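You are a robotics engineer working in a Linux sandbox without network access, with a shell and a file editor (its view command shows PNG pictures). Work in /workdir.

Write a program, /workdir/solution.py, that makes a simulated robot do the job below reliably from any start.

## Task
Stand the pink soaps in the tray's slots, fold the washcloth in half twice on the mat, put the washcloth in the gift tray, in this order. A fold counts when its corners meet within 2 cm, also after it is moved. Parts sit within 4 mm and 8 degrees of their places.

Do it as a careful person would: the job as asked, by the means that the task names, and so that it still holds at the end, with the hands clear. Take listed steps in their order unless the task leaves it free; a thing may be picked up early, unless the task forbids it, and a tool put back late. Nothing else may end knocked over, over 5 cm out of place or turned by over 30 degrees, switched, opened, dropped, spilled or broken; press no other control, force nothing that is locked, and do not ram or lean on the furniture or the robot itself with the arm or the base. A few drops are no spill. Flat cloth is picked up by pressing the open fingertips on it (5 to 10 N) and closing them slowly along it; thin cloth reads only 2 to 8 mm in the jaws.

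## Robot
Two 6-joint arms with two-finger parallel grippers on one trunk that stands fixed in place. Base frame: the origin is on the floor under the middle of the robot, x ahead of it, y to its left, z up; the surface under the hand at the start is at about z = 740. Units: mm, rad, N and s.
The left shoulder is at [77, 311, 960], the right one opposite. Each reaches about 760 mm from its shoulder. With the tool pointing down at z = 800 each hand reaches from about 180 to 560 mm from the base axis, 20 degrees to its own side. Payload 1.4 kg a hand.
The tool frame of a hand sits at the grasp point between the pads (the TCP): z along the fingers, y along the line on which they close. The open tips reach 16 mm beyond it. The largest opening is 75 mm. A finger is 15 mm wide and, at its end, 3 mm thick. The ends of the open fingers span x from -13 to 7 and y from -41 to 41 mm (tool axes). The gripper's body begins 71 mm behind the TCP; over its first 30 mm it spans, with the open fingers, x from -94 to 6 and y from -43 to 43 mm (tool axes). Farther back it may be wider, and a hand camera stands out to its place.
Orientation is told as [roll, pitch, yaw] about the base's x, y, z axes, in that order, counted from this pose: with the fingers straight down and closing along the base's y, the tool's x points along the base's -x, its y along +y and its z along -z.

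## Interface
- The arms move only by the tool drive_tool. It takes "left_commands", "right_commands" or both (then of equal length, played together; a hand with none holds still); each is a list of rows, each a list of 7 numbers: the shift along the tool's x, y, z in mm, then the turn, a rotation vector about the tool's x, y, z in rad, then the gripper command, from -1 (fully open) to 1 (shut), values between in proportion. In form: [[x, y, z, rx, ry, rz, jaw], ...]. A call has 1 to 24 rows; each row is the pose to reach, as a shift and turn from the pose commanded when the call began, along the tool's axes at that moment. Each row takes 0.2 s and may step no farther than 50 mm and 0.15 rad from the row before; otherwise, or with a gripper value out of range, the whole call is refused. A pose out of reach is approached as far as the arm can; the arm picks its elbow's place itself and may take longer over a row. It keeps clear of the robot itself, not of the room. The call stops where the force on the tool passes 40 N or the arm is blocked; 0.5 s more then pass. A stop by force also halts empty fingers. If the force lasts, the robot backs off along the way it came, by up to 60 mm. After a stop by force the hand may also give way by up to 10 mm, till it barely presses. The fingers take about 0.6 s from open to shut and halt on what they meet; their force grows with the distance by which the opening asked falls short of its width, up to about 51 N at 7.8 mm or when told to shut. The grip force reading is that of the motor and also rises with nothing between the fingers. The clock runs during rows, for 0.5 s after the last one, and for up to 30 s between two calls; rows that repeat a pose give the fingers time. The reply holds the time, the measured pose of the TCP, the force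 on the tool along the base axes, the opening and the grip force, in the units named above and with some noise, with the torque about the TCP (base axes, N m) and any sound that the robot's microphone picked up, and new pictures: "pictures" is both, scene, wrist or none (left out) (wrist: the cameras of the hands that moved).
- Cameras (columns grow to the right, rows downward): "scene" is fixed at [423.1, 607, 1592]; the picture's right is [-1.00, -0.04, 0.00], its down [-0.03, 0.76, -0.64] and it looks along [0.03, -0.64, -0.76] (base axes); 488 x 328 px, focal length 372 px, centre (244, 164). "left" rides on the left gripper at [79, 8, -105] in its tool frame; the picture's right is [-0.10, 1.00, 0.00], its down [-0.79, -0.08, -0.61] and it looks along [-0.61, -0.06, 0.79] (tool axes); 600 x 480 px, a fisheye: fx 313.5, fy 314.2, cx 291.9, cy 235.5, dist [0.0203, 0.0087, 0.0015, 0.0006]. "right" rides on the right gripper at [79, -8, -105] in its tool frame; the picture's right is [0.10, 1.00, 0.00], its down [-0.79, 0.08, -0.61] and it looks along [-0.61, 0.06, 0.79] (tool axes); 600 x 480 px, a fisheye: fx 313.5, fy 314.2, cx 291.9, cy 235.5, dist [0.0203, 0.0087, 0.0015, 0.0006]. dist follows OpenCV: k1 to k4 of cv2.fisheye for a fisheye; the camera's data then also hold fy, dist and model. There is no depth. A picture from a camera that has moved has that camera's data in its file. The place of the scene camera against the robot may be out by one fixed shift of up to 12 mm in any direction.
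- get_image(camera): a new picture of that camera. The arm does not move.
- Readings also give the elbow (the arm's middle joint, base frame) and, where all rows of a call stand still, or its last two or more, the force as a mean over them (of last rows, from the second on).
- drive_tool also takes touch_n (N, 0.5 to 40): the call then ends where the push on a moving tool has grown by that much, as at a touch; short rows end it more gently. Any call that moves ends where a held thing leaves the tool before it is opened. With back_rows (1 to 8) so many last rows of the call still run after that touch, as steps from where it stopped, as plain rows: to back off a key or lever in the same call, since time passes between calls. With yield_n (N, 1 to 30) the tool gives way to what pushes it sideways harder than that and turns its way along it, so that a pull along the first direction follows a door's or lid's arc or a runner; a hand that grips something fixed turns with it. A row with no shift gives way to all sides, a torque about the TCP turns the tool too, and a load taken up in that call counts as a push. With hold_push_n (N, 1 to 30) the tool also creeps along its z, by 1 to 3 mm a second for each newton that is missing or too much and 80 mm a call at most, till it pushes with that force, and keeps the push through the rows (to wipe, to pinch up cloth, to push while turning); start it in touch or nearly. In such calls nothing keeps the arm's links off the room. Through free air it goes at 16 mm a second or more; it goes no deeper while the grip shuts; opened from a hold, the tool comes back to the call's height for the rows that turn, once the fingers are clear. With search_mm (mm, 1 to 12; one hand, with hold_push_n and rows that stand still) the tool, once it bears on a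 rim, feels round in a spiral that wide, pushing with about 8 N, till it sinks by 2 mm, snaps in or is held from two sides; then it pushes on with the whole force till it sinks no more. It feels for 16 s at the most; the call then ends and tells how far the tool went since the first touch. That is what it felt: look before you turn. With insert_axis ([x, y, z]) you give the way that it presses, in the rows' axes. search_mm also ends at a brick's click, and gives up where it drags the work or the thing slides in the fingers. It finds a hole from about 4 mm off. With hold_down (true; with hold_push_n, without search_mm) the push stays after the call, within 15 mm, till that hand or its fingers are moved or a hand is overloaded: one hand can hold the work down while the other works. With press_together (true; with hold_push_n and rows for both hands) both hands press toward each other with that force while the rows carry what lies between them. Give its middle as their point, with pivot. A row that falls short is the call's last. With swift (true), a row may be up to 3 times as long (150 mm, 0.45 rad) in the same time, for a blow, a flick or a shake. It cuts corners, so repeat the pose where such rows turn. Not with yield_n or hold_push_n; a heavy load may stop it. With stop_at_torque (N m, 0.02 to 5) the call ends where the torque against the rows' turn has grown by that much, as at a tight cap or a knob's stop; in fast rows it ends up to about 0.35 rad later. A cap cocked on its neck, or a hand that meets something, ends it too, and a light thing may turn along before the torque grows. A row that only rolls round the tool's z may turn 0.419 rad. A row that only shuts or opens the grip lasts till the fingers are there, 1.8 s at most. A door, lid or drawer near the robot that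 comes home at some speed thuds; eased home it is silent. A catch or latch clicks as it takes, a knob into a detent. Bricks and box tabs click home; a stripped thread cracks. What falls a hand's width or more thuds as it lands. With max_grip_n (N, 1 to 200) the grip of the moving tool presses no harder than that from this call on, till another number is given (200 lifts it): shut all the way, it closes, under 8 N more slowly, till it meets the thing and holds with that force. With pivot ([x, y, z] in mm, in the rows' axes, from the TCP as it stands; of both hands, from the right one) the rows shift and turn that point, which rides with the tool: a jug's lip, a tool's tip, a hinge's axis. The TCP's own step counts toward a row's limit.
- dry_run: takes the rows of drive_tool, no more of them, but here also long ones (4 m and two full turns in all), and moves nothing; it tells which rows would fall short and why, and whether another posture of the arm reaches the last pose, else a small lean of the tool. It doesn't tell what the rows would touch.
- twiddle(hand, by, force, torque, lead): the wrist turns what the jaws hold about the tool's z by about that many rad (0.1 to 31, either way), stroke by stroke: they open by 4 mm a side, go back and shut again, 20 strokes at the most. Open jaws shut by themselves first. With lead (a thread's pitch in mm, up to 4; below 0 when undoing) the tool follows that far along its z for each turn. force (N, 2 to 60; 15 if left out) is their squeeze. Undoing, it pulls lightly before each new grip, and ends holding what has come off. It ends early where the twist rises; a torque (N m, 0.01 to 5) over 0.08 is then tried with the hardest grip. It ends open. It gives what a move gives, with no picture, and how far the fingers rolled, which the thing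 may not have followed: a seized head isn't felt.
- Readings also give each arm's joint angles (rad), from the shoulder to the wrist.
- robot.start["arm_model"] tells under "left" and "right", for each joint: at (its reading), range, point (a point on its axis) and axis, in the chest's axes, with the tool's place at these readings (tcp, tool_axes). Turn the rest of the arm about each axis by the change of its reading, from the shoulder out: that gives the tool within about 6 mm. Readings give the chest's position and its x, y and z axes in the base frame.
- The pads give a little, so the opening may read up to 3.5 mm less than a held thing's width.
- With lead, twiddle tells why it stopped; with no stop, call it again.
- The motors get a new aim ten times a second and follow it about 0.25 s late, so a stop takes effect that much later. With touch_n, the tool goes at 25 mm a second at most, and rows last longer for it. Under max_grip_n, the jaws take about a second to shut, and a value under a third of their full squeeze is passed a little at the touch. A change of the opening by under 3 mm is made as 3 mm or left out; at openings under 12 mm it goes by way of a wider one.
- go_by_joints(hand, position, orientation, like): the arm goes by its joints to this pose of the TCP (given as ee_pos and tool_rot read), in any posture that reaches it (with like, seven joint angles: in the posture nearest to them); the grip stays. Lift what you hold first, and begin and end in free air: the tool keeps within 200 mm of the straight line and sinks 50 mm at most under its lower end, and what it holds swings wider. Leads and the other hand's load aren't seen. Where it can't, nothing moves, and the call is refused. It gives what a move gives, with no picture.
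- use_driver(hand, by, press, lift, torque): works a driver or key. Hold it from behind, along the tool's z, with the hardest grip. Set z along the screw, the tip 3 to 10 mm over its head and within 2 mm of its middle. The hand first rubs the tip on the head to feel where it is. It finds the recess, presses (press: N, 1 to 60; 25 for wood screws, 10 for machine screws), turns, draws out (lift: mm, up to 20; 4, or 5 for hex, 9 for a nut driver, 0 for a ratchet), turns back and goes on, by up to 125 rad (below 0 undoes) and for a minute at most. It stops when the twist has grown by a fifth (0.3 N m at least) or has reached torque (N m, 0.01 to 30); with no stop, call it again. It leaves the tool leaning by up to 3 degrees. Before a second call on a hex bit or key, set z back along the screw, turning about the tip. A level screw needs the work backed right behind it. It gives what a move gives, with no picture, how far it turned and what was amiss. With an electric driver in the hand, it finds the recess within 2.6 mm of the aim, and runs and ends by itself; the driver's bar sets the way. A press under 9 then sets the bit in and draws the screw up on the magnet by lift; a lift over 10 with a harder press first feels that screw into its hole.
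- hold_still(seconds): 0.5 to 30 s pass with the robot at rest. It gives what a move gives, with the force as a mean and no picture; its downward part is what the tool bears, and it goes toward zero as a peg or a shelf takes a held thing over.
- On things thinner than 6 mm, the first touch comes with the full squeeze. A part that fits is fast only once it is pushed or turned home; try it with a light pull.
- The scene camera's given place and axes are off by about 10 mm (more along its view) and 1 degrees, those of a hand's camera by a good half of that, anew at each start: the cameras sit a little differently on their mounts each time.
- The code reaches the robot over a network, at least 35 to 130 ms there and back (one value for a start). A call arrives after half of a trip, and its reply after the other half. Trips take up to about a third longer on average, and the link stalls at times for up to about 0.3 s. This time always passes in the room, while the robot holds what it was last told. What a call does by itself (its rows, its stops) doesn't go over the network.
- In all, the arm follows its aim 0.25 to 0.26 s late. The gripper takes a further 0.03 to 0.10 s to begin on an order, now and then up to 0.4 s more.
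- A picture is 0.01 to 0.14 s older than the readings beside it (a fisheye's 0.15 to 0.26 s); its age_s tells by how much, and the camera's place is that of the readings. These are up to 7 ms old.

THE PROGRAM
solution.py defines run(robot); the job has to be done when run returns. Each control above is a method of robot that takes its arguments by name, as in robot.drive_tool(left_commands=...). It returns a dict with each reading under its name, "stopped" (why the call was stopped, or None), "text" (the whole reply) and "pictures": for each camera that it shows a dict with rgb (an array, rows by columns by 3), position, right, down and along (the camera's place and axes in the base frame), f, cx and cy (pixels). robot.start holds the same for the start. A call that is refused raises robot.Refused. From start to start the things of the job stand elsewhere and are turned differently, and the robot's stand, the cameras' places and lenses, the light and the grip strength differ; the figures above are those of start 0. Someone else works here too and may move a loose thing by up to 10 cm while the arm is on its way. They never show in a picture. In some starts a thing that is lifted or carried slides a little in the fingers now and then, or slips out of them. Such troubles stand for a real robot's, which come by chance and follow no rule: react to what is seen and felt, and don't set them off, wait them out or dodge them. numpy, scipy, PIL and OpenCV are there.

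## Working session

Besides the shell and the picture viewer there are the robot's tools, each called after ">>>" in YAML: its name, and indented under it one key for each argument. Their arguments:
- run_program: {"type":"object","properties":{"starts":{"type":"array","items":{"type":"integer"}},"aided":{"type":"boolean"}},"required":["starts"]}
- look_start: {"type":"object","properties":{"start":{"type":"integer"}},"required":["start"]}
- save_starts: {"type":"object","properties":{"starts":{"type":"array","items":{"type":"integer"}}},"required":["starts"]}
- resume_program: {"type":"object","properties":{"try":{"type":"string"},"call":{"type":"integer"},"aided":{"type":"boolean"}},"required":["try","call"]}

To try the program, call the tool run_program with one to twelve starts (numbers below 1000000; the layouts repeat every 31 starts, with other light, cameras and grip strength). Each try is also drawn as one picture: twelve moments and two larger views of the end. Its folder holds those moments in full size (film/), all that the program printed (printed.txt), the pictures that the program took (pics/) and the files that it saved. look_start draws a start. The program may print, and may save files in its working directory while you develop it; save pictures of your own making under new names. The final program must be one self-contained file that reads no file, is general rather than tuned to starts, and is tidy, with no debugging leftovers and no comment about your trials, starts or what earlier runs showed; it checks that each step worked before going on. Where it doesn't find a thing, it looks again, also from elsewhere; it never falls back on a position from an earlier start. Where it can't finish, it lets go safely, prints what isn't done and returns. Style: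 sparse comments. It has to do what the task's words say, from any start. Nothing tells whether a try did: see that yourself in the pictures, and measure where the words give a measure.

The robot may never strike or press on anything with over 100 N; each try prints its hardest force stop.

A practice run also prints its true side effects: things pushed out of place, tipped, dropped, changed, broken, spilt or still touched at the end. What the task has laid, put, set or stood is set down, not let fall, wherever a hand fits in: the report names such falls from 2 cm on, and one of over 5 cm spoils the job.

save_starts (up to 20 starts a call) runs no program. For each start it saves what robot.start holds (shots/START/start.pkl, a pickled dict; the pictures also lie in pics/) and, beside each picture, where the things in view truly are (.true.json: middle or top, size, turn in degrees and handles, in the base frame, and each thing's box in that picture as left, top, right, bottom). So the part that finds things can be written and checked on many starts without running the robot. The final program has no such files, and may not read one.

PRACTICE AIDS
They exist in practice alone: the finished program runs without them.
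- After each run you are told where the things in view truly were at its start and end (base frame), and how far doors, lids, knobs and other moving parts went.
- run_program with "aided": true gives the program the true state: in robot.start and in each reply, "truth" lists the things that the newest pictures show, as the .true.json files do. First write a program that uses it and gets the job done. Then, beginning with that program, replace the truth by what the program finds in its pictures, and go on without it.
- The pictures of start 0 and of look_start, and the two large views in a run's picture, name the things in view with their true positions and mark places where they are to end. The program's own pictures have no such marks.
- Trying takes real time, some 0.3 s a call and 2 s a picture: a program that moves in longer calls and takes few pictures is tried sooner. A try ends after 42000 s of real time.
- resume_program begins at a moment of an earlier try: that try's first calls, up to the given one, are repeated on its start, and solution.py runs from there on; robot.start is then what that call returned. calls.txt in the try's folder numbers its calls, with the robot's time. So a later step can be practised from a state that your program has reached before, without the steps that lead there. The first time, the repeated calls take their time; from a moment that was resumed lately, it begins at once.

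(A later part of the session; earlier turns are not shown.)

```bash
cd /workdir; cat src/g_cloth.py
```

```text
# ---------------------------------------------------------------- the cloth

class Washcloth:
    """Spreads the washcloth, folds it twice and lays it in the tray."""

    def __init__(self, rig, soaps):
        self.rig, self.soaps = rig, soaps
        self.random = np.random.default_rng(0)
        self.folds, self.frame, self.floor, self.bottom_corner = 0, None, MAT_Z, None
        self.released, self.surprises, self.restarts = [], 0, 0

    def run(self):
        for _ in range(40):
            try:
                if self.advance():
                    return
                self.surprises = 0
            except Surprise as surprise:
                note('SURPRISE', surprise)  #dev
                self.surprises += 1
                self.rig.draw_back()
        raise Trouble("the washcloth could not be folded neatly")

    def advance(self):
        """Look at the cloth and do the next thing that it needs; True if it needs nothing more."""
        _T['frame'] = self.frame  #dev
        self.soaps.check_tray()
        near = None if self.frame is None else self.frame[:2]
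        outline = self.look(near, (190, 150, 105)[self.folds], self.floor + 3 + self.folds * LAYER / 2)
        if self.folds:
            half = (HALF, QUARTER)[self.folds - 1]
            frame, off = outline.folded_frame(self.frame, half, range(self.folds))
            sound = np.abs(off).max() < 25 and norm(frame[:2] - near) < 45 and self.surprises < 3
            if sound and self.folds == 1 and (aligned := self.align(moved(frame, across=(off[1] - off[3]) / 2))):
                self.fold_again(*aligned)
            elif not sound or self.folds == 1 or self.tidy(frame) > self.allowed_spread():
                self.unfold(frame, half, outline)
            elif self.floor == MAT_Z:
                self.stow(frame, outline)
            elif self.lies_in_tray(outline):
                return True
            else:
                self.unfold(frame, half, outline)
        else:
            flat = None if self.frame is None or self.surprises > 2 else outline.flat_frame(self.frame)
            if flat is None or not self.fold(flat, outline):
                self.spread(outline)
        return False

    def allowed_spread(self):
        return min(18 + 0.5 * self.restarts, 19.5)

    def lies_in_tray(self, outline):
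        local = to_local(self.soaps.tray, np.insert(outline.contour, 2, self.floor, axis=1))
        return box_distance(local[:, 0] - BED_X, local[:, 1], BED_HALF).max() < 8

    def spread(self, outline):
        """Lay the cloth out by two corners; where no two promise well, draw it out by one."""
        corners = [(place, inward, doubt + 0.8 * sum(norm(held - place[:2]) < 70 for held in self.released)) for place, inward, doubt in outline.corners()
                   if to_local(self.rig.mat, place)[0] > BENCH_FRONT + 4]
        pairs = sorted(((a[2] + b[2], [a, b]) for a, b in itertools.combinations(corners, 2) if 110 < norm(a[0] - b[0]) < 295), key=lambda pair: pair[0])
        plans, (frames, costs) = [], self.flat_places()
        for doubt, pair in pairs[:5]:
            if doubt < 5 and not any(cost < doubt for cost, _ in plans):
                plan = self.plan_spreading(pair, outline, frames, costs - costs[0])
                plans += [(doubt + 0.3 * plan[0], plan)] if plan else []
        if plans:
            plan = min(plans, key=lambda plan: plan[0])[1]
        else:
            plan = next(filter(None, (self.plan_dragging(CORNER_GRIP, corner, outline, frames[0, :2], 200) for corner in sorted(corners, key=lambda corner: corner[2]))), None)
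        if plan is None:
            raise Surprise("the washcloth has no corner that a hand can take")
        note('SPREAD' if plans else 'DRAG', [r[0, :2] for r in plan[2].values()])  #dev
        self.handle(CORNER_GRIP, plan[2], outline)
        self.frame, self.released = plan[1][:4], self.released[-4:] + [rows[-1, :2] for rows in plan[2].values()]

    def unfold(self, frame, half, outline):
        """Take the top layer of the folded cloth by its corner and draw it out on the mat."""
        if _T.get('no redo'): raise Trouble('would unfold')  #dev
        corner = spots(frame, [18, 10] - half, self.floor + (2 * self.folds - 1) * LAYER - 4), frame[2] + frame[3] * np.pi / 2, 0
        plan = self.plan_dragging(TOP_GRIP, corner, outline, self.flat_places()[0][0, :2], 260)
        self.folds, self.floor, self.released, self.restarts = 0, MAT_Z, [], self.restarts + 1
        if plan is None:
            raise Surprise("the folded washcloth is out of reach")
        note('UNFOLD')  #dev
        self.handle(TOP_GRIP, plan[2], outline)
        self.frame = plan[1][:4]

    def fold(self, flat, outline):
        """Fold the flat cloth along its middle; False if the hands can't get at it."""
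        _T['frame'] = flat; note('FLAT', cloth_truth(self.rig))  #dev
        plan = self.plan_first_fold(flat)
        if plan:
            _T['frame'] = plan[1][4:8]; note('FOLD 1', plan[1][8], cloth_truth(self.rig))  #dev
            self.handle(EDGE_GRIP, plan[2], outline)
            self.folds, self.frame = 1, moved(plan[1][:4], hand=plan[1][8])
        return bool(plan)

    def close_view(self, frame, corner, z, slant=0.0):
        """A view of a corner of the cloth from above, or slanting from the side that faces the frame's -x."""
        place, reach = spots(frame, corner, z), 48 if slant else 75
        around = spots(frame, corner + np.sign(corner) * [[18, 18], [15, -reach], [-reach, 15], [-45, -reach], [-reach, -45]], z)
        view = self.rig.look_from(self.nearer_arm(place), place, unit(at_height(-slant * direction(frame[2]), 1)), around)
        keep_views('corner', [view], frame, corner, z, true_corners(self.rig))  #dev
        return view

    def corners_at(self, quarter):
        """Where in its frame the corners of the twice folded cloth are: the top one, the bottom one and those that stand out the most."""
        z, corner = self.floor + 3 * LAYER, -QUARTER
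        view = self.close_view(quarter, corner, z)
        top, (side, end) = corner_layers(view, quarter, corner, z)[0], (edge_end(view, quarter, corner, z - LAYER, k) for k in (0, 1))
        bottom = in_frame(quarter, self.bottom_corner) if self.floor == MAT_Z else (side + end) / 2 + [0, END_LEDGE / 2]
        note('  seen', *[np.round(c, 1) for c in (top, bottom, side, end)], true_near(self.rig, quarter, corner))  #dev
        return np.array([top, bottom, side, end])

    def layers(self, half):
        """Where in the frame of the once folded cloth the corners of its top layer are, and those of the bottom one."""
        z, tops, bottoms = MAT_Z + 1.5 * LAYER, [], []
        for corner in HALF * [[-1, 1], [-1, -1]]:
            view = self.close_view(half, corner, z)
            top, bottom = corner_layers(view, half, corner, z)
            side_ledge, end_ledge = (bottom - top) * np.sign(corner)
            if side_ledge < 2.5 and end_ledge > 5:
                bottom[0] = edge_end(view, half, corner, z - LAYER, 1)[0]
            elif side_ledge < 2.5:
                bottom[0] = edge_end(self.close_view(half, corner, MAT_Z + 2, 1.0), half, corner, MAT_Z + 2, 0)[0]
            note('  seen', top.round(1), bottom.round(1), 'ledges %.1f %.1f' % (side_ledge, end_ledge), true_near(self.rig, half, corner))  #dev
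            tops.append(top)
            bottoms.append(bottom)
        tops, bottoms = np.array(tops), np.array(bottoms)
        bottoms[:, 1] = tops[:, 1] + (bottoms - tops)[:, 1].sum()
        self.bottom_corner = spots(half, [bottoms[1, 0], bottoms[:, 1].mean() - CLOTH_HALF], MAT_Z)[:2]
        return tops, bottoms

    def align(self, half):
        """Stroke the top layer into the place that it needs for the second fold.

        Gives the cloth's frame and how much farther than usual its end has to be carried; None if it stays askew.
        """
        _T['frame'] = half; note('HALF', half, cloth_truth(self.rig))  #dev
        for strokes_left in range(4, -1, -1):
            top, bottom = self.layers(half)
            misses = bottom + [SIDE_LEDGE, -END_LEDGE] - top
            lengthwise, sidewise = misses[0, 1], misses[:, 0]
            if abs(lengthwise) < 3.5 and np.abs(sidewise).max() < 8 or np.abs(misses).max() > 32 or not strokes_left:
                break
            end = int(lengthwise < 0) if abs(lengthwise) > 3.5 else np.abs(sidewise).argmax()
            shift = np.array([min(sidewise[end], 0) if abs(lengthwise) > 3.5 else sidewise[end], lengthwise])
            places = np.linspace([-20, 92 - 184 * end], [-20, 0], 24)
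            on_mat = np.abs(to_local(self.rig.mat, spots(half, places, MAT_Z))[:, :2]).max(1) < MAT_HALF - 35
            self.stroke(half, places[on_mat.argmax()], 1.15 * shift + 3 * unit(shift), MAT_Z + 2 * LAYER)
        if abs(lengthwise) > 7 or np.abs(sidewise).max() > 12:
            return None
        edge = (top + bottom)[:, 0] / 2
        frame = moved(half, edge.mean() + HALF[0], bottom[0, 1] - HALF[1], (edge[1] - edge[0]) / (2 * CLOTH_HALF))
        return frame, lengthwise

    def fold_again(self, half, farther):
        plan = best_plan(self.rig, self.rig.arms, self.finishing_costs(half[None]).ravel(), lambda arm: [second_fold(arm, half, farther)], self.things())
        if plan is None:
            raise Surprise("the folded washcloth is out of reach")
        _T['frame'] = half; note('FOLD 2', half, farther, cloth_truth(self.rig))  #dev
        self.handle(END_GRIP, plan[2], None)
        self.folds, self.frame = 2, moved(half, across=-CLOTH_HALF / 2)

    def tidy(self, quarter):
        """Stroke the top layer of the twice folded cloth toward the corners under it; how far apart the corners are then."""
        _T['frame'] = quarter; note('QUARTER' if self.floor == MAT_Z else 'IN TRAY', quarter, cloth_truth(self.rig))  #dev
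        for strokes_left in range(3, -1, -1):
            corners = self.corners_at(quarter)
            spread = norm(corners - corners[:, None]).max()
            shift = np.array([corners[1:3, 0].mean(), corners[1, 1]]) - corners[0]
            note('  spread %.1f' % spread)  #dev
            if spread < (14 if self.floor == MAT_Z else 16) or not 4 < norm(shift) < 35 or not strokes_left:
                return spread
            self.stroke(quarter, 10 * unit(shift) - 20, shift + 2 * unit(shift), self.floor + 3.5 * LAYER)

    def stow(self, quarter, outline):
        self.soaps.inspect_tray()
        arm, (beds, askew) = self.rig.right, self.beds(quarter[3])
        costs = into_tray(arm, quarter, beds, self.bed_z()).cost() + askew
        plan = best_plan(self.rig, beds, costs, lambda bed: [into_tray(arm, quarter, bed, self.bed_z())], self.things())
        if plan is None:
            raise Surprise("the folded washcloth can't be brought to the tray")
        _T['frame'] = quarter; note('STOW', cloth_truth(self.rig))  #dev
        self.handle(STACK_GRIP, plan[2], outline)
        self.frame, self.floor = plan[1], self.bed_z()

    def things(self):
        tray = self.soaps.tray
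        walls = [((x, 0), (3, TRAY_HALF[1])) for x in (-127, 59)] + [((0, y), (TRAY_HALF[0], 3)) for y in (-101, 101)] + [((93, 0), (37, TRAY_HALF[1]))]
        boxes = [Box(compose(tray, (np.array([*middle, TRAY_HEIGHT / 2]), np.eye(3))), [*half, TRAY_HEIGHT / 2]) for middle, half in walls]
        return boxes + self.soaps.heaps[1:] + [Box(slot_pose(tray, i), SOAP_HALF) for i in self.soaps.filled]

    def nearer_arm(self, place):
        """The arm to look at a place with; the other one makes way."""
        arm = min(self.rig.arms, key=lambda arm: norm(place[:2] - arm_base(arm.side)[:2]) - 60 * (arm is self.rig.right))
        self.rig.park(self.rig.other(arm))
        return arm

    def look(self, near, radius, z):
        """The cloth's outline; it is sought within a radius of a place, then wherever it seems to be."""
        rig = self.rig
        for attempt in range(4):
            if near is None or attempt == 2:
                rig.park(*rig.arms)
                near = Outline([rig.scene_view()], rig.mat[0], z).centre
            views = rig.look(self.nearer_arm(near), at_height(near, z), 170 + radius, 3, radius)
            outline = Outline(views, near, z)
            keep_views('cloth', views, near, z, truth('washcloth'), rig.mat, self.soaps.tray)  #dev
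            note('look', outline.centre, int(outline.area), outline.whole, np.array([c[2] for c in outline.corners()][:5]), cloth_truth(rig))  #dev
            snap_outline(outline, views)  #dev
            if outline.whole:
                break
            near, radius = outline.centre, min(radius + 40, 220)
        return outline

    def places(self, half, elbow_room, reach, step=20):
        """Frames on and about the mat in which a rectangle has room; how cramped it is in each, and how far off the mat."""
        rig, span = self.rig, np.arange(-reach, reach + 1, step)
        x, y, turn = np.array(list(itertools.product(span, span, np.arange(24) * np.pi / 12))).T
        frames = np.c_[to_world(rig.mat, np.c_[x, y, 0 * x])[:, :2], turn + heading(rig.mat[1][:, 0]), np.ones(len(x))]
        x, y, _ = np.moveaxis(to_local(rig.mat, placed(frames, rim(half, 300, 0)[0])[..., :3]), -1, 0)
        off_mat = np.maximum(np.maximum(np.abs(x), np.abs(y)) - MAT_HALF, 0).max(-1)
        points = placed(frames, np.vstack([rim(half + elbow_room, 30, 0)[0], np.zeros(4)]), MAT_Z + 8)[..., :3]
        gaps = [thing.gap(points).min(-1) for thing in [tray_box(self.soaps.tray)] + self.soaps.heaps[1:]]
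        room = np.min(gaps + [x.min(-1) - BENCH_FRONT + 5, y.min(-1) - BENCH_RIGHT], axis=0)
        return frames[room > 5], np.maximum(25 - room[room > 5], 0) / 12, off_mat[room > 5]

    def flat_places(self):
        """The best frames to lay the cloth out in for the first fold, and their costs."""
        frames, cramped, off_mat = self.places(FLAT, np.array([15, 20]), 160)
        frames, costs = cheapest(1200, frames, cramped + off_mat / 50)
        frames, costs = np.vstack([frames, moved(frames, hand=-1)]), np.tile(costs, 2)
        return cheapest(300, frames, costs + joint_cost([first_fold(arm, frames, frames) for arm in self.rig.arms]))

    def plan_spreading(self, corners, outline, frames, costs):
        """Lay the cloth out by two corners in one of some frames."""
        def tasks(flat, order):
            pair = corners[::order]
            hand = np.sign(wrap(heading(outline.centre - pair[1][0][:2]) - heading(pair[0][0] - pair[1][0])))
            return [spreading(arm, corner, flat, hand) for arm, corner in zip(self.rig.arms, pair)]

        options, totals = [], []
        for order in (1, -1):
            edge = heading(order * (corners[0][0] - corners[1][0]))
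            swing = np.abs(wrap(edge - frames[:, 2] - frames[:, 3] * np.pi / 2))
            options.append(np.c_[frames, np.full(len(frames), order)])
            totals.append(costs + joint_cost(tasks(frames, order)) + np.where(swing < 2, 0.2 * swing, np.inf))
        return best_plan(self.rig, np.vstack(options), np.concatenate(totals), lambda o: tasks(o[:4], int(o[4])), self.things())

    def plan_dragging(self, grip, corner, outline, goal, lift):
        """Draw the cloth by one corner till it lies about a goal."""
        frames, cramped, _ = self.places(np.array([150, 90]), 15, 160)
        away = np.abs(wrap(frames[:, 2] - heading(corner[0][:2] - outline.centre)))
        frames, costs = cheapest(300, frames, cramped + norm(frames[:, :2] - goal) / 40 + 0.6 * away + self.random.uniform(0, 0.5, len(frames)))
        options = np.vstack([np.c_[frames, np.full(len(frames), i)] for i in (0, 1)])
        costs = np.concatenate([costs + dragging(arm, grip, corner, frames, lift).cost() for arm in self.rig.arms])
        return best_plan(self.rig, options, costs, lambda o: [dragging(self.rig.arms[int(o[4])], grip, corner, o[:4], lift)], self.things())

    def beds(self, hand):
        """The frames in which the folded cloth fits into the tray."""
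        tray = self.soaps.tray
        centre = to_world(tray, [BED_X, 0, 0])[:2]
        askew = np.tile([0, -0.12, 0.12], 4)
        turns = heading(tray[1][:, 0]) + np.repeat(np.arange(4), 3) * np.pi / 2 + askew
        return np.array([[*centre, turn, hand] for turn in turns]), 4 * np.abs(askew)

    def bed_z(self):
        return self.soaps.tray[0][2] + TRAY_FLOOR

    def finishing_costs(self, halves):
        """What it costs to make the second fold in these frames with each arm, and to put the cloth in the tray."""
        rig, costs = self.rig, np.zeros(len(halves))
        for hand in (-1, 1):
            some = halves[:, 3] == hand
            if some.any():
                beds, askew = self.beds(hand)
                quarters = moved(halves[some], across=-CLOTH_HALF / 2)
                task = into_tray(rig.right, quarters[:, None], beds, self.bed_z())
                costs[some] = (task.cost() + askew + 6 * STACK_GRIP.snag(rig.mat, task.start)).min(-1)
        tasks = [second_fold(arm, halves) for arm in rig.arms]
        return np.array([costs + task.cost() + 7 * END_GRIP.snag(rig.mat, task.start) for task in tasks])

    def plan_first_fold(self, middle):
        """The options are the frame to lay the cloth in, the one to take it in and the end to carry afterwards."""
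        def tasks(half, flat):
            return [first_fold(arm, flat, half) for arm in self.rig.arms]

        frames, cramped, off_mat = self.places(HALF, np.array([10, 30]), 120, 13)
        frames, costs = cheapest(1500, frames, cramped + (off_mat / 25) ** 1.5 + norm(frames[:, :2] - middle[:2]) / 300)
        finish = {hand: self.finishing_costs(moved(frames, hand=hand)).min(0) for hand in (1, -1)}
        options, totals = [], []
        for turn, hand in itertools.product((0, np.pi), (1, -1)):
            flat, halves = moved(middle, turn=turn, hand=hand * middle[3]), moved(frames, hand=hand)
            swing = np.abs(wrap(halves[:, 2] - flat[2]))
            cost = costs + joint_cost(tasks(halves, flat)) + np.where(swing < 1, 0.5 * swing, np.inf)
            for end in (1, -1):
                options.append(np.c_[halves, np.tile([*flat, end], (len(halves), 1))])
                totals.append(cost + finish[hand * end])
        return best_plan(self.rig, np.vstack(options), np.concatenate(totals), lambda o: tasks(o[:4], o[4:8]), self.things())

    def press(self, grip, routes, outline):
        """Press the open fingers on the cloth at the start of their routes; how far off the hands were aimed for that."""
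        rig, arms = self.rig, list(routes)
        offsets = {arm: np.zeros(3) for arm in arms}

        def poses(height):
            return {arm: shifted(fingers_at(grip.opened(routes[arm][0], grip.opening)), offsets[arm] + height * UP) for arm in arms}

        rig.park(*[arm for arm in rig.arms if arm not in routes])
        rig.swing({arm: arm.joints(pose) for arm, pose in poses(70).items()}, {arm: grip.opening for arm in arms})
        if outline and not all(outline.agrees_with(rig.view(arm)) for arm in arms):
            raise Surprise("the washcloth is no longer where it was")
        for attempt in range(3):
            rig.settle(poses(10 + LAYER * grip.layers), min(grip.tolerance, 3))
            rig.follow({arm: [pose] for arm, pose in poses(2).items()}, 12)
            rig.stay(arms, 2, pushes={arm: -grip.force * UP for arm in arms}, max_grip_n=200)
            slides = {arm: grip.slide(arm, routes[arm][0]) for arm in arms}
            note('pressed', *[np.r_[slides[arm][:2], arm.tip[2] - MAT_Z, arm.force[2]].round(1) for arm in arms])  #dev
            if attempt == 2 or max(map(norm, slides.values())) < grip.tolerance:
                break
            rig.follow({arm: [pose] for arm, pose in poses(8 + LAYER * grip.layers).items()}, 12, pushes={arm: np.zeros(3) for arm in arms})
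            offsets = {arm: offsets[arm] - (0.9, 0.6)[attempt] * slides[arm] for arm in arms}
        return offsets

    def shut(self, grip, routes, offsets):
        """Shut the pressed fingers. In a sweep the hands lean into it and go ahead of the jaws, so that the inner fingers stay put."""
        rig, arms = self.rig, list(routes)
        width = grip.opening
        for _ in range(4):
            widths = np.r_[width, np.arange(width, 12, -7.0), 0, 0]
            paths = {arm: [arm.joints(shifted(fingers_at(grip.opened(routes[arm][0], w)), offsets[arm]), arm.way[0]) for w in np.r_[width, widths[2:], 0]] for arm in arms}
            pushes = {arm: [-grip.force * at_height(grip.bracing * direction(grip.outward(routes[arm][0])), 1)] * len(widths) for arm in arms}
            if rig.play(paths, {arm: widths for arm in arms}, pushes):
                break
            note('  widths', *[arm.width for arm in arms])  #dev
            width = min(arm.width for arm in arms)
        note('shut', *[(arm.width, grip.slide(arm, routes[arm][0])[:2]) for arm in arms], cloth_truth(rig))  #dev
        jammed = [arm for arm in arms if arm.width > 8 + 4 * grip.layers]
        if jammed:
            rig.follow({arm: [shifted(arm.target, 6 * UP)] * 3 for arm in jammed}, 3, pushes={arm: np.zeros(3) for arm in jammed})
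            note('JAMMED', *[arm.width for arm in arms])  #dev
        if min(arm.width for arm in arms) < 1.8:
            self.let_go(grip, {arm: rows[:1] for arm, rows in routes.items()})
            raise Surprise("the fingers missed the washcloth")

    def stroke(self, frame, place, shift, z):
        """Draw the top layer along with the fingertips, by a shift through a place in a frame."""
        rig = self.rig
        closings = heading(shift) + np.arange(4) * np.pi / 4
        stops = np.array([placed(frame, [[*(place + share * shift), 0, closing] for share in (-0.5, 0.5)], z - 4) for closing in closings])
        tasks = [Task(arm, STROKE, own[:1], own[1:]) for arm in rig.arms for own in stops]
        costs = [task.cost() + norm(task.start[:2] - arm_base(task.arm.side)[:2]) / 500 for task in tasks]
        plan = best_plan(rig, tasks, costs, lambda task: [task], self.things())
        if plan is None:
            raise Surprise("the folded washcloth is out of reach")
        arm, routes = plan[1].arm, plan[2]
        self.press(STROKE, routes, None)
        along = unit(routes[arm][1, :3] - routes[arm][0, :3])
        goal = arm.tip + norm(shift) * along
        for gain in (1.0, 0.8, 0.6, 0.6):
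            if (goal - arm.tip) @ along > 1.5:
                rig.follow({arm: [shifted(arm.target, gain * at_height(goal - arm.tip, 0))]}, 6)
        note('stroked', place.round(), shift.round(), 'short', in_frame(frame, goal[:2]) - in_frame(frame, arm.tip[:2]), 'z', arm.tip[2] - MAT_Z, arm.force, cloth_truth(rig))  #dev
        rig.follow({arm: [shifted(arm.pose, 70 * UP)]}, 15, pushes={arm: np.zeros(3)})

    def lead(self, routes, step=20.0):
        """Follow the routes to their ends, whether or not the cloth keeps up."""
        rig = self.rig
        rig.stay(list(routes), 1, pushes={arm: np.zeros(3) for arm in routes})
        ahead = {arm: in_between(rows, 3)[1:] for arm, rows in routes.items()}
        for _ in range(4):
            if rig.follow({arm: zip(*fingers_at(rows)) for arm, rows in ahead.items()}, step):
                break
            reached = np.argmin(sum(norm(rows[:, :3] - arm.tip) for arm, rows in ahead.items()))
            ahead = {arm: rows[min(reached + 1, len(rows) - 1):] for arm, rows in ahead.items()}
        note('led', *[(arm.width, arm.tip - routes[arm][-1, :3]) for arm in routes], cloth_truth(rig))  #dev

    def let_go(self, grip, routes):
        """Open the fingers at the ends of their routes; an inner finger that stands on the cloth doesn't drag it."""
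        rig, arms = self.rig, list(routes)
        if grip is STACK_GRIP:
            widths = np.linspace(14, grip.release, 6)
            paths = {arm: [arm.joints(fingers_at(grip.opened(rows[-1], width)), arm.way[0]) for width in np.r_[widths, grip.release]] for arm, rows in routes.items()}
            rig.play(paths, {arm: np.r_[0, widths] for arm in arms})
        rig.stay(arms, 3, {arm: [grip.release] * 3 for arm in arms}, {arm: np.zeros(3) for arm in arms})
        rig.follow({arm: [shifted(arm.target, 70 * UP)] for arm in arms})

    def handle(self, grip, routes, outline):
        self.shut(grip, routes, self.press(grip, routes, outline))
        self.lead(routes)
        self.let_go(grip, routes)
```

```bash
cd /workdir; cat src/f_cloth_plan.py; cat src/h_main.py; cat dev/t57.py dev/t58.py
```

```text
# ---------------------------------------------------------------- planning the hands' ways with the cloth

LEANS = np.radians(np.arange(-20, 61, 10))
# Cloth is set down this far short of its place, so that being dragged there draws it smooth.
RUN_UP = 60.0
FIRST_FOLD_OFFSET = 5.5
SECOND_FOLD_LANDING = 102.0
# The inner layer creeps out in the second fold; set back by this much at the end that is carried, it does so at both ends alike.
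END_LEDGE = 11.0
# A narrow ledge along the open side shows where the bottom layer ends.
SIDE_LEDGE = 2.0
STACK_X, STACK_Y = -13.0, 0.0


class Grip:
    """A way of taking cloth. The fingers are set down `opening` apart within a `tolerance`, press with `force` and shut on `layers`.

    With a tilt, the outer finger stands lower, on the mat, and sweeps the cloth's end up to the inner one.
    The hand may take so many `turns` about the vertical, and `stiffness` is the cost of twisting what it holds.
    The stops head from the inner finger to the outer one.
    """

    def __init__(self, opening, force, tilt, layers, tolerance, release=45, bracing=0.0, turns=2, stiffness=8.0):
        self.opening, self.force, self.tilt, self.layers, self.tolerance = opening, force, tilt, layers, tolerance
        self.release, self.bracing = release, bracing
        self.turn, self.lean = np.array(list(itertools.product(np.arange(turns) * 2 * np.pi / turns, LEANS))).T
        twist, askew = np.abs(wrap(self.turn - self.turn[:, None])), np.abs(wrap(self.turn, np.pi))[:, None]
        self.change = stiffness * (3 * twist ** 2 + (self.lean - self.lean[:, None]) ** 2) + 2 * askew ** 2
        self.change[(twist > 1.7) | (askew > 0.6)] = np.inf

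    def postures(self, stops):
        """For each way of holding the hand, the stops as rows of x, y, z, yaw, lean and roll."""
        x, y, z, closing = np.moveaxis(stops, -1, 0)[..., None, :]
        turn, lean = self.turn[:, None], self.lean[:, None]
        return np.stack(np.broadcast_arrays(x, y, z, closing + turn - np.pi / 2, lean, -self.tilt * np.cos(turn)), -1)

    def opened(self, row, width):
        """The row from which the fingers, at that width, shut onto the given one."""
        if not self.tilt:
            return row
        return row + np.r_[direction(self.outward(row)) * (max(width, 8) / 2 - 4), np.sin(self.tilt) * max(width, 8) / 2, 0, 0, 0]

    @staticmethod
    def outward(row):
        return row[3] - np.sign(row[5]) * np.pi / 2

    def slide(self, arm, row):
        """How far the fingers are, sideways, from where they would shut onto a row."""
        return at_height(arm.tip - to_world(fingers_at(self.opened(row, arm.width)), FINGERTIP), 0)

    def snag(self, mat, stops):
        """From 0 to 1, how likely the outer finger is to run into the mat's edge."""
        def inset(reach):
            points = stops[..., :3] + reach * np.concatenate([direction(stops[..., 3]), 0 * stops[..., :1]], -1)
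            return MAT_HALF - np.abs(to_local(mat, points)[..., :2]).max(-1)

        return np.clip(np.minimum(18 - inset(self.opening - 4), 22 + inset(4)) / 15, 0, 1) ** 2


CORNER_GRIP = Grip(50, 7, 0.1, 1, 6, bracing=0.3, turns=12, stiffness=0.12)
EDGE_GRIP = Grip(45, 7, 0.0, 1, 1.0)
END_GRIP = Grip(62, 6, 0.14, 2, 8, release=40, bracing=0.45)
STACK_GRIP = Grip(75, 9, 0.2, 4, 8, release=62)
STROKE = Grip(30, 3, 0.0, 2, 20)
TOP_GRIP = Grip(54, 10, 0.0, 3, 8, turns=12, stiffness=0.12)


def fingers_at(rows):
    """The tool's poses with the lowest edge of the shut fingertips at these rows."""
    R = rot_z(rows[..., 3]) @ rot_x(rows[..., 5]) @ rot_y(-rows[..., 4]) @ TOOL_DOWN
    return rows[..., :3] - turned(R, FINGERTIP) + 7.5 * np.abs(R[..., 2:, 0]) * UP, R


def raised(row, by):
    return row + np.r_[by * UP, 0, 0, 0]


def in_between(rows, count=4):
    marks = np.linspace(0, len(rows) - 1, count * (len(rows) - 1) + 1)
    return np.array([np.interp(marks, np.arange(len(rows)), column) for column in rows.T]).T


class Task:
    """What one hand is to do: take the cloth and lift it through some stops, then lead it through others."""

    def __init__(self, arm, grip, take, lead):
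        self.arm, self.grip, self.start = arm, grip, take[..., 0, :]
        self.take, self.lead = grip.postures(take), grip.postures(lead)
        self.take_costs, self.lead_costs = self.strain(self.take), self.strain(self.lead)

    def strain(self, rows):
        margin = self.arm.margin(fingers_at(rows)).min(-1)
        return np.where(margin > 0.06, 0.5 * self.grip.lean ** 2 + 4 * np.maximum(0.35 - margin, 0), np.inf)

    def cost(self):
        return ((self.take_costs[..., :, None] + self.grip.change).min(-2) + self.lead_costs).min(-1)

    def routes(self, rig, things, count):
        """The easiest routes that are in reach and clear of things: cost, rows and joint angles."""
        arm, grip, found = self.arm, self.grip, []
        costs = self.take_costs[:, None] + grip.change + self.lead_costs
        for _ in range(12 * count):
            take, lead = np.unravel_index(costs.argmin(), costs.shape)
            if len(found) == count or costs[take, lead] > 6:
                break
            rows = np.vstack([self.take[take], self.lead[lead]])
            bearing = np.unwrap(heading(rows[:, :2] - arm_base(arm.side)[:2]))
            rows[:, 3] = bearing + wrap(rows[:, 3] - bearing)
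            start = grip.opened(rows[0], grip.opening)
            q = arm.joints(fingers_at(np.vstack([raised(start, 70), start, in_between(rows), raised(rows[-1], 70)])))
            fine = joint_margin(q) > 0.03
            if fine.all():
                centres, radii = arm.body(q, grip.opening)
                fine = rig.room((centres + np.where(radii > 0, 0, 18)[:, None] * UP, radii), things) > 4
                fine &= rig.room((centres, radii), things, floor=0) > 4
            if fine.all():
                found.append((costs[take, lead], rows, q))
                costs[np.ix_(grip.turn == grip.turn[take], grip.turn == grip.turn[lead])] += 0.3
            if not fine[:2].all():
                costs[take] = np.inf
            if not fine[-4:].all():
                costs[:, lead] = np.inf
            costs[take, lead] = np.inf
        return found


def joint_cost(tasks):
    """The cost of two hands' tasks, with what it costs where one hand is in the other arm's way."""
    cost = sum(task.cost() for task in tasks)
    for mine, other in (tasks, tasks[::-1]):
        base = arm_base(other.arm.side)[:2]
        for rows in ("take", "lead"):
            hand, reach = (getattr(task, rows)[..., 0, :, :2] - base for task in (mine, other))
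            along = np.clip((hand * reach).sum(-1) / (reach * reach).sum(-1), 0, 1)
            cost = cost + np.maximum(190 - norm(hand - along[..., None] * reach).min(-1), 0) / 40
    return cost


def plan_tasks(rig, tasks, things):
    """The easiest routes for one hand or for two at once: their cost and each arm's rows; None if there are none."""
    choices = [task.routes(rig, things, 1 if len(tasks) == 1 else 8) for task in tasks]
    for choice in sorted(itertools.product(*choices), key=lambda routes: sum(route[0] for route in routes)):
        joints = {task.arm: route[2] for task, route in zip(tasks, choice)}
        if rig.gap({**{arm: rig.rest_joints(arm) for arm in rig.arms}, **joints}).min() > 30:
            return sum(route[0] for route in choice), {task.arm: route[1] for task, route in zip(tasks, choice)}
    return None


def cheapest(count, options, costs):
    order = np.argsort(costs)[:count]
    return options[order], costs[order]


def best_plan(rig, options, costs, tasks_for, things, tries=25):
    """Of the cheapest options, the first that the hands can carry out: its cost, itself and their rows; None if none."""
    for index in np.argsort(costs)[:tries]:
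        plan = plan_tasks(rig, tasks_for(options[index]), things) if np.isfinite(costs[index]) else None
        if plan:
            note('  plan', getattr(options[index], 'name', options[index]), 'cost', costs[index], plan[0], [(a.name, np.degrees(r[[0, -1], 3:5]).round().tolist()) for a, r in plan[1].items()])  #dev
            return costs[index], options[index], plan[1]
    return None


def corner_stops(corner, lift):
    place, inward, _ = corner
    return placed([*place[:2], inward, 1], [[30, 0, 0, np.pi], [30, 0, lift, np.pi]], place[2])


def spreading(arm, corner, flat, hand):
    """A corner's way while the cloth is hung up by two and laid out along the frame's x axis.

    The cloth turns over unless the frame is of the given hand.
    """
    way = [(-RUN_UP - 140, 116, 275), (-RUN_UP - 115, 116, 225), (-RUN_UP - 35, 116, 150), (20, 118, 75), (115, 122, 28), (115, 122, 12)]
    lead = placed(flat, [(x, arm.side * y, z, arm.side * np.pi / 4) for x, y, z in way])
    lead[..., 3] += np.pi * (np.asarray(flat)[..., 3:] != hand)
    return Task(arm, CORNER_GRIP, corner_stops(corner, 110), lead)


def dragging(arm, grip, corner, frame, lift):
    """The way of a part of the cloth by which one hand draws the rest along the frame's x axis."""
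    way = [(130 - lift, lift), (140 - 0.5 * lift, 0.5 * lift), (150, 14)]
    return Task(arm, grip, corner_stops(corner, min(lift, 110)), placed(frame, [(x, 0, z, 0) for x, z in way]))


def first_fold(arm, flat, half):
    """Lifted by the ends of its middle line, the cloth hangs doubled; it is laid along the frame's x axis."""
    x, y = -FIRST_FOLD_OFFSET, arm.side * (CLOTH_HALF - 18)
    take = placed(flat, [(x, y, 0, 0), (x, y, 150, 0)])
    way = [(-125, 150), (-110, 122), (-55, 85), (5, 46), (54, 12)]
    return Task(arm, EDGE_GRIP, take, placed(half, [(along, y, z, 0) for along, z in way]))


def second_fold(arm, half, farther=0.0):
    """The end on the frame's y axis is carried over in an arc onto the other."""
    arc = [(4 + 86 * np.cos(t), 86 * np.sin(t)) for t in np.radians([25, 55, 90, 125, 150])]
    stops = placed(half, [(-8, y, z, np.pi / 2) for y, z in [(CLOTH_HALF - 44, 0)] + arc + [(-SECOND_FOLD_LANDING - farther, 26)]])
    return Task(arm, END_GRIP, stops[..., :2, :], stops[..., 2:, :])


def into_tray(arm, quarter, bed, z):
    """The stack hangs from the end with its corners, which is on the frame's -y side, and is laid into the tray."""
    take = placed(quarter, [(STACK_X, y + STACK_Y, height, -np.pi / 2) for y, height in ((-12, 0), (-6, 50), (14, 150))])
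    lead = placed(bed, [(STACK_X + 8, y + STACK_Y, height, -np.pi / 2) for y, height in ((65, 147), (55, 100), (25, 60), (-10, 25), (-10, 8))], z)
    return Task(arm, STACK_GRIP, take, lead)



# ---------------------------------------------------------------- the job

def run(robot):
    rig = Rig(robot)
    soaps = Soaps(rig)
    cloth = Washcloth(rig, soaps)
    try:
        Survey(rig).run()
        soaps.run()
        note('SOAPS DONE')  #dev
        cloth.run()
        note('CLOTH DONE', cloth_truth(rig))  #dev
        print("Done.")
    except (Trouble, robot.Refused) as trouble:
        note('TROUBLE', trouble)  #dev
        steps = ["standing the soaps in the slots", "folding the washcloth", "laying it in the tray"]
        print("Not done: %s (%s)." % (", ".join(steps[len(soaps.filled) == len(SLOT_YS):]), trouble))
    for step in (soaps.stand_aside, rig.draw_back, lambda: rig.park(*rig.arms)):
        with contextlib.suppress(Trouble, robot.Refused):
            step()
# corners before and after the transfer, by layer (bottom first), relative to their mean
import glob,re,numpy as np,sys
np.set_printoptions(precision=0,suppress=True,linewidth=200)
def C(l): return np.array([list(map(float,m.split(','))) for m in re.findall(r'\((-?\d+,-?\d+,-?\d+)\)',l.split(' C ')[1])])
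out=[]
for f in sorted(glob.glob('/workdir/runs/0[4-9]*/log.txt')+glob.glob('/workdir/runs/1*/log.txt')):
    if f.split('/')[-2]<(sys.argv[1] if len(sys.argv)>1 else '048'): continue
    a=None
    for l in open(f):
        if 'STOW C' in l: a=C(l); mid=[]
        elif a is not None and '] shut' in l and ' C ' in l: mid=C(l); w=re.search(r'shut \(([\d.]+), (.*?)\) C',l).groups()
        elif a is not None and 'IN TRAY' in l and ' C ' in l:
            b=C(l); o=np.argsort(a[:,2]); sp=lambda c:max(np.hypot(*(p-q)[:2]) for p in c for q in c)
            d=(b-a)[o,:2]; d-=d[1:3].mean(0)
            fmt=lambda c:' '.join('%3.0f,%3.0f'%tuple(p[:2]) for p in c)
            print(f.split('/')[-2].ljust(12),'before',fmt(a[o]-a[o][1:3].mean(0)),'| change',fmt(d),'| %2.0f -> %2.0f'%(sp(a),sp(b)),'z',b[o,2],'w',w[0]); out.append(d); a=None
out=np.array(out); print('mean',out.mean(0).round().tolist(),'sd',out.std(0).round().tolist())
# corners through the transfer (stow, shut, led, in tray), bottom first, relative to the middle two
import glob,re,numpy as np,sys
def C(l): return np.array([list(map(float,m.split(','))) for m in re.findall(r'\((-?\d+,-?\d+,-?\d+)\)',l.split(' C ')[1])])
def F(l): return np.array(list(map(float,re.search(r'\[([^\]]*)\] C',l).group(1).split())))
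def ax(f): u=np.array([np.cos(f[2]),np.sin(f[2])]); return np.array([u,f[3]*u[::-1]*[-1,1]])
for f in sorted(glob.glob('/workdir/runs/*/log.txt')):
    if f.split('/')[-2]<(sys.argv[1] if len(sys.argv)>1 else '050'): continue
    a=None
    for l in open(f):
        if 'QUARTER [' in l and ' C ' in l: q=F(l)
        if 'STOW C' in l: a=C(l)
        elif a is not None and '] shut' in l and ' C ' in l: s=C(l); sl=re.search(r'array\(\[(.*?)\]',l).group(1)
        elif a is not None and '] led' in l and ' C ' in l: d=C(l)
        elif a is not None and '  plan' in l: lean=l.split("'right', ")[-1].strip()[:-2]
        elif a is not None and 'IN TRAY [' in l and ' C ' in l:
            b=C(l); t=F(l); o=np.argsort(a[:,2]); d[:,:2]=(d[:,:2]@ax(q)+q[:2]-t[:2])@ax(t).T
            fmt=lambda c:' '.join('%3.0f'%v for v in c[o,0]-c[o][1:3,0].mean())+' /'+' '.join('%3.0f'%v for v in c[o,1]-c[o][1:3,1].mean())
            print(f.split('/')[-2].replace('_start','_').ljust(6),' | '.join(fmt(c) for c in (a,s,d,b)),'| led mid %3.0f %3.0f z'%tuple(d[o][1:3,:2].mean(0)),d[o,2].astype(int),'end %3.0f %3.0f'%tuple(b[o][1:3,:2].mean(0))); a=None
```

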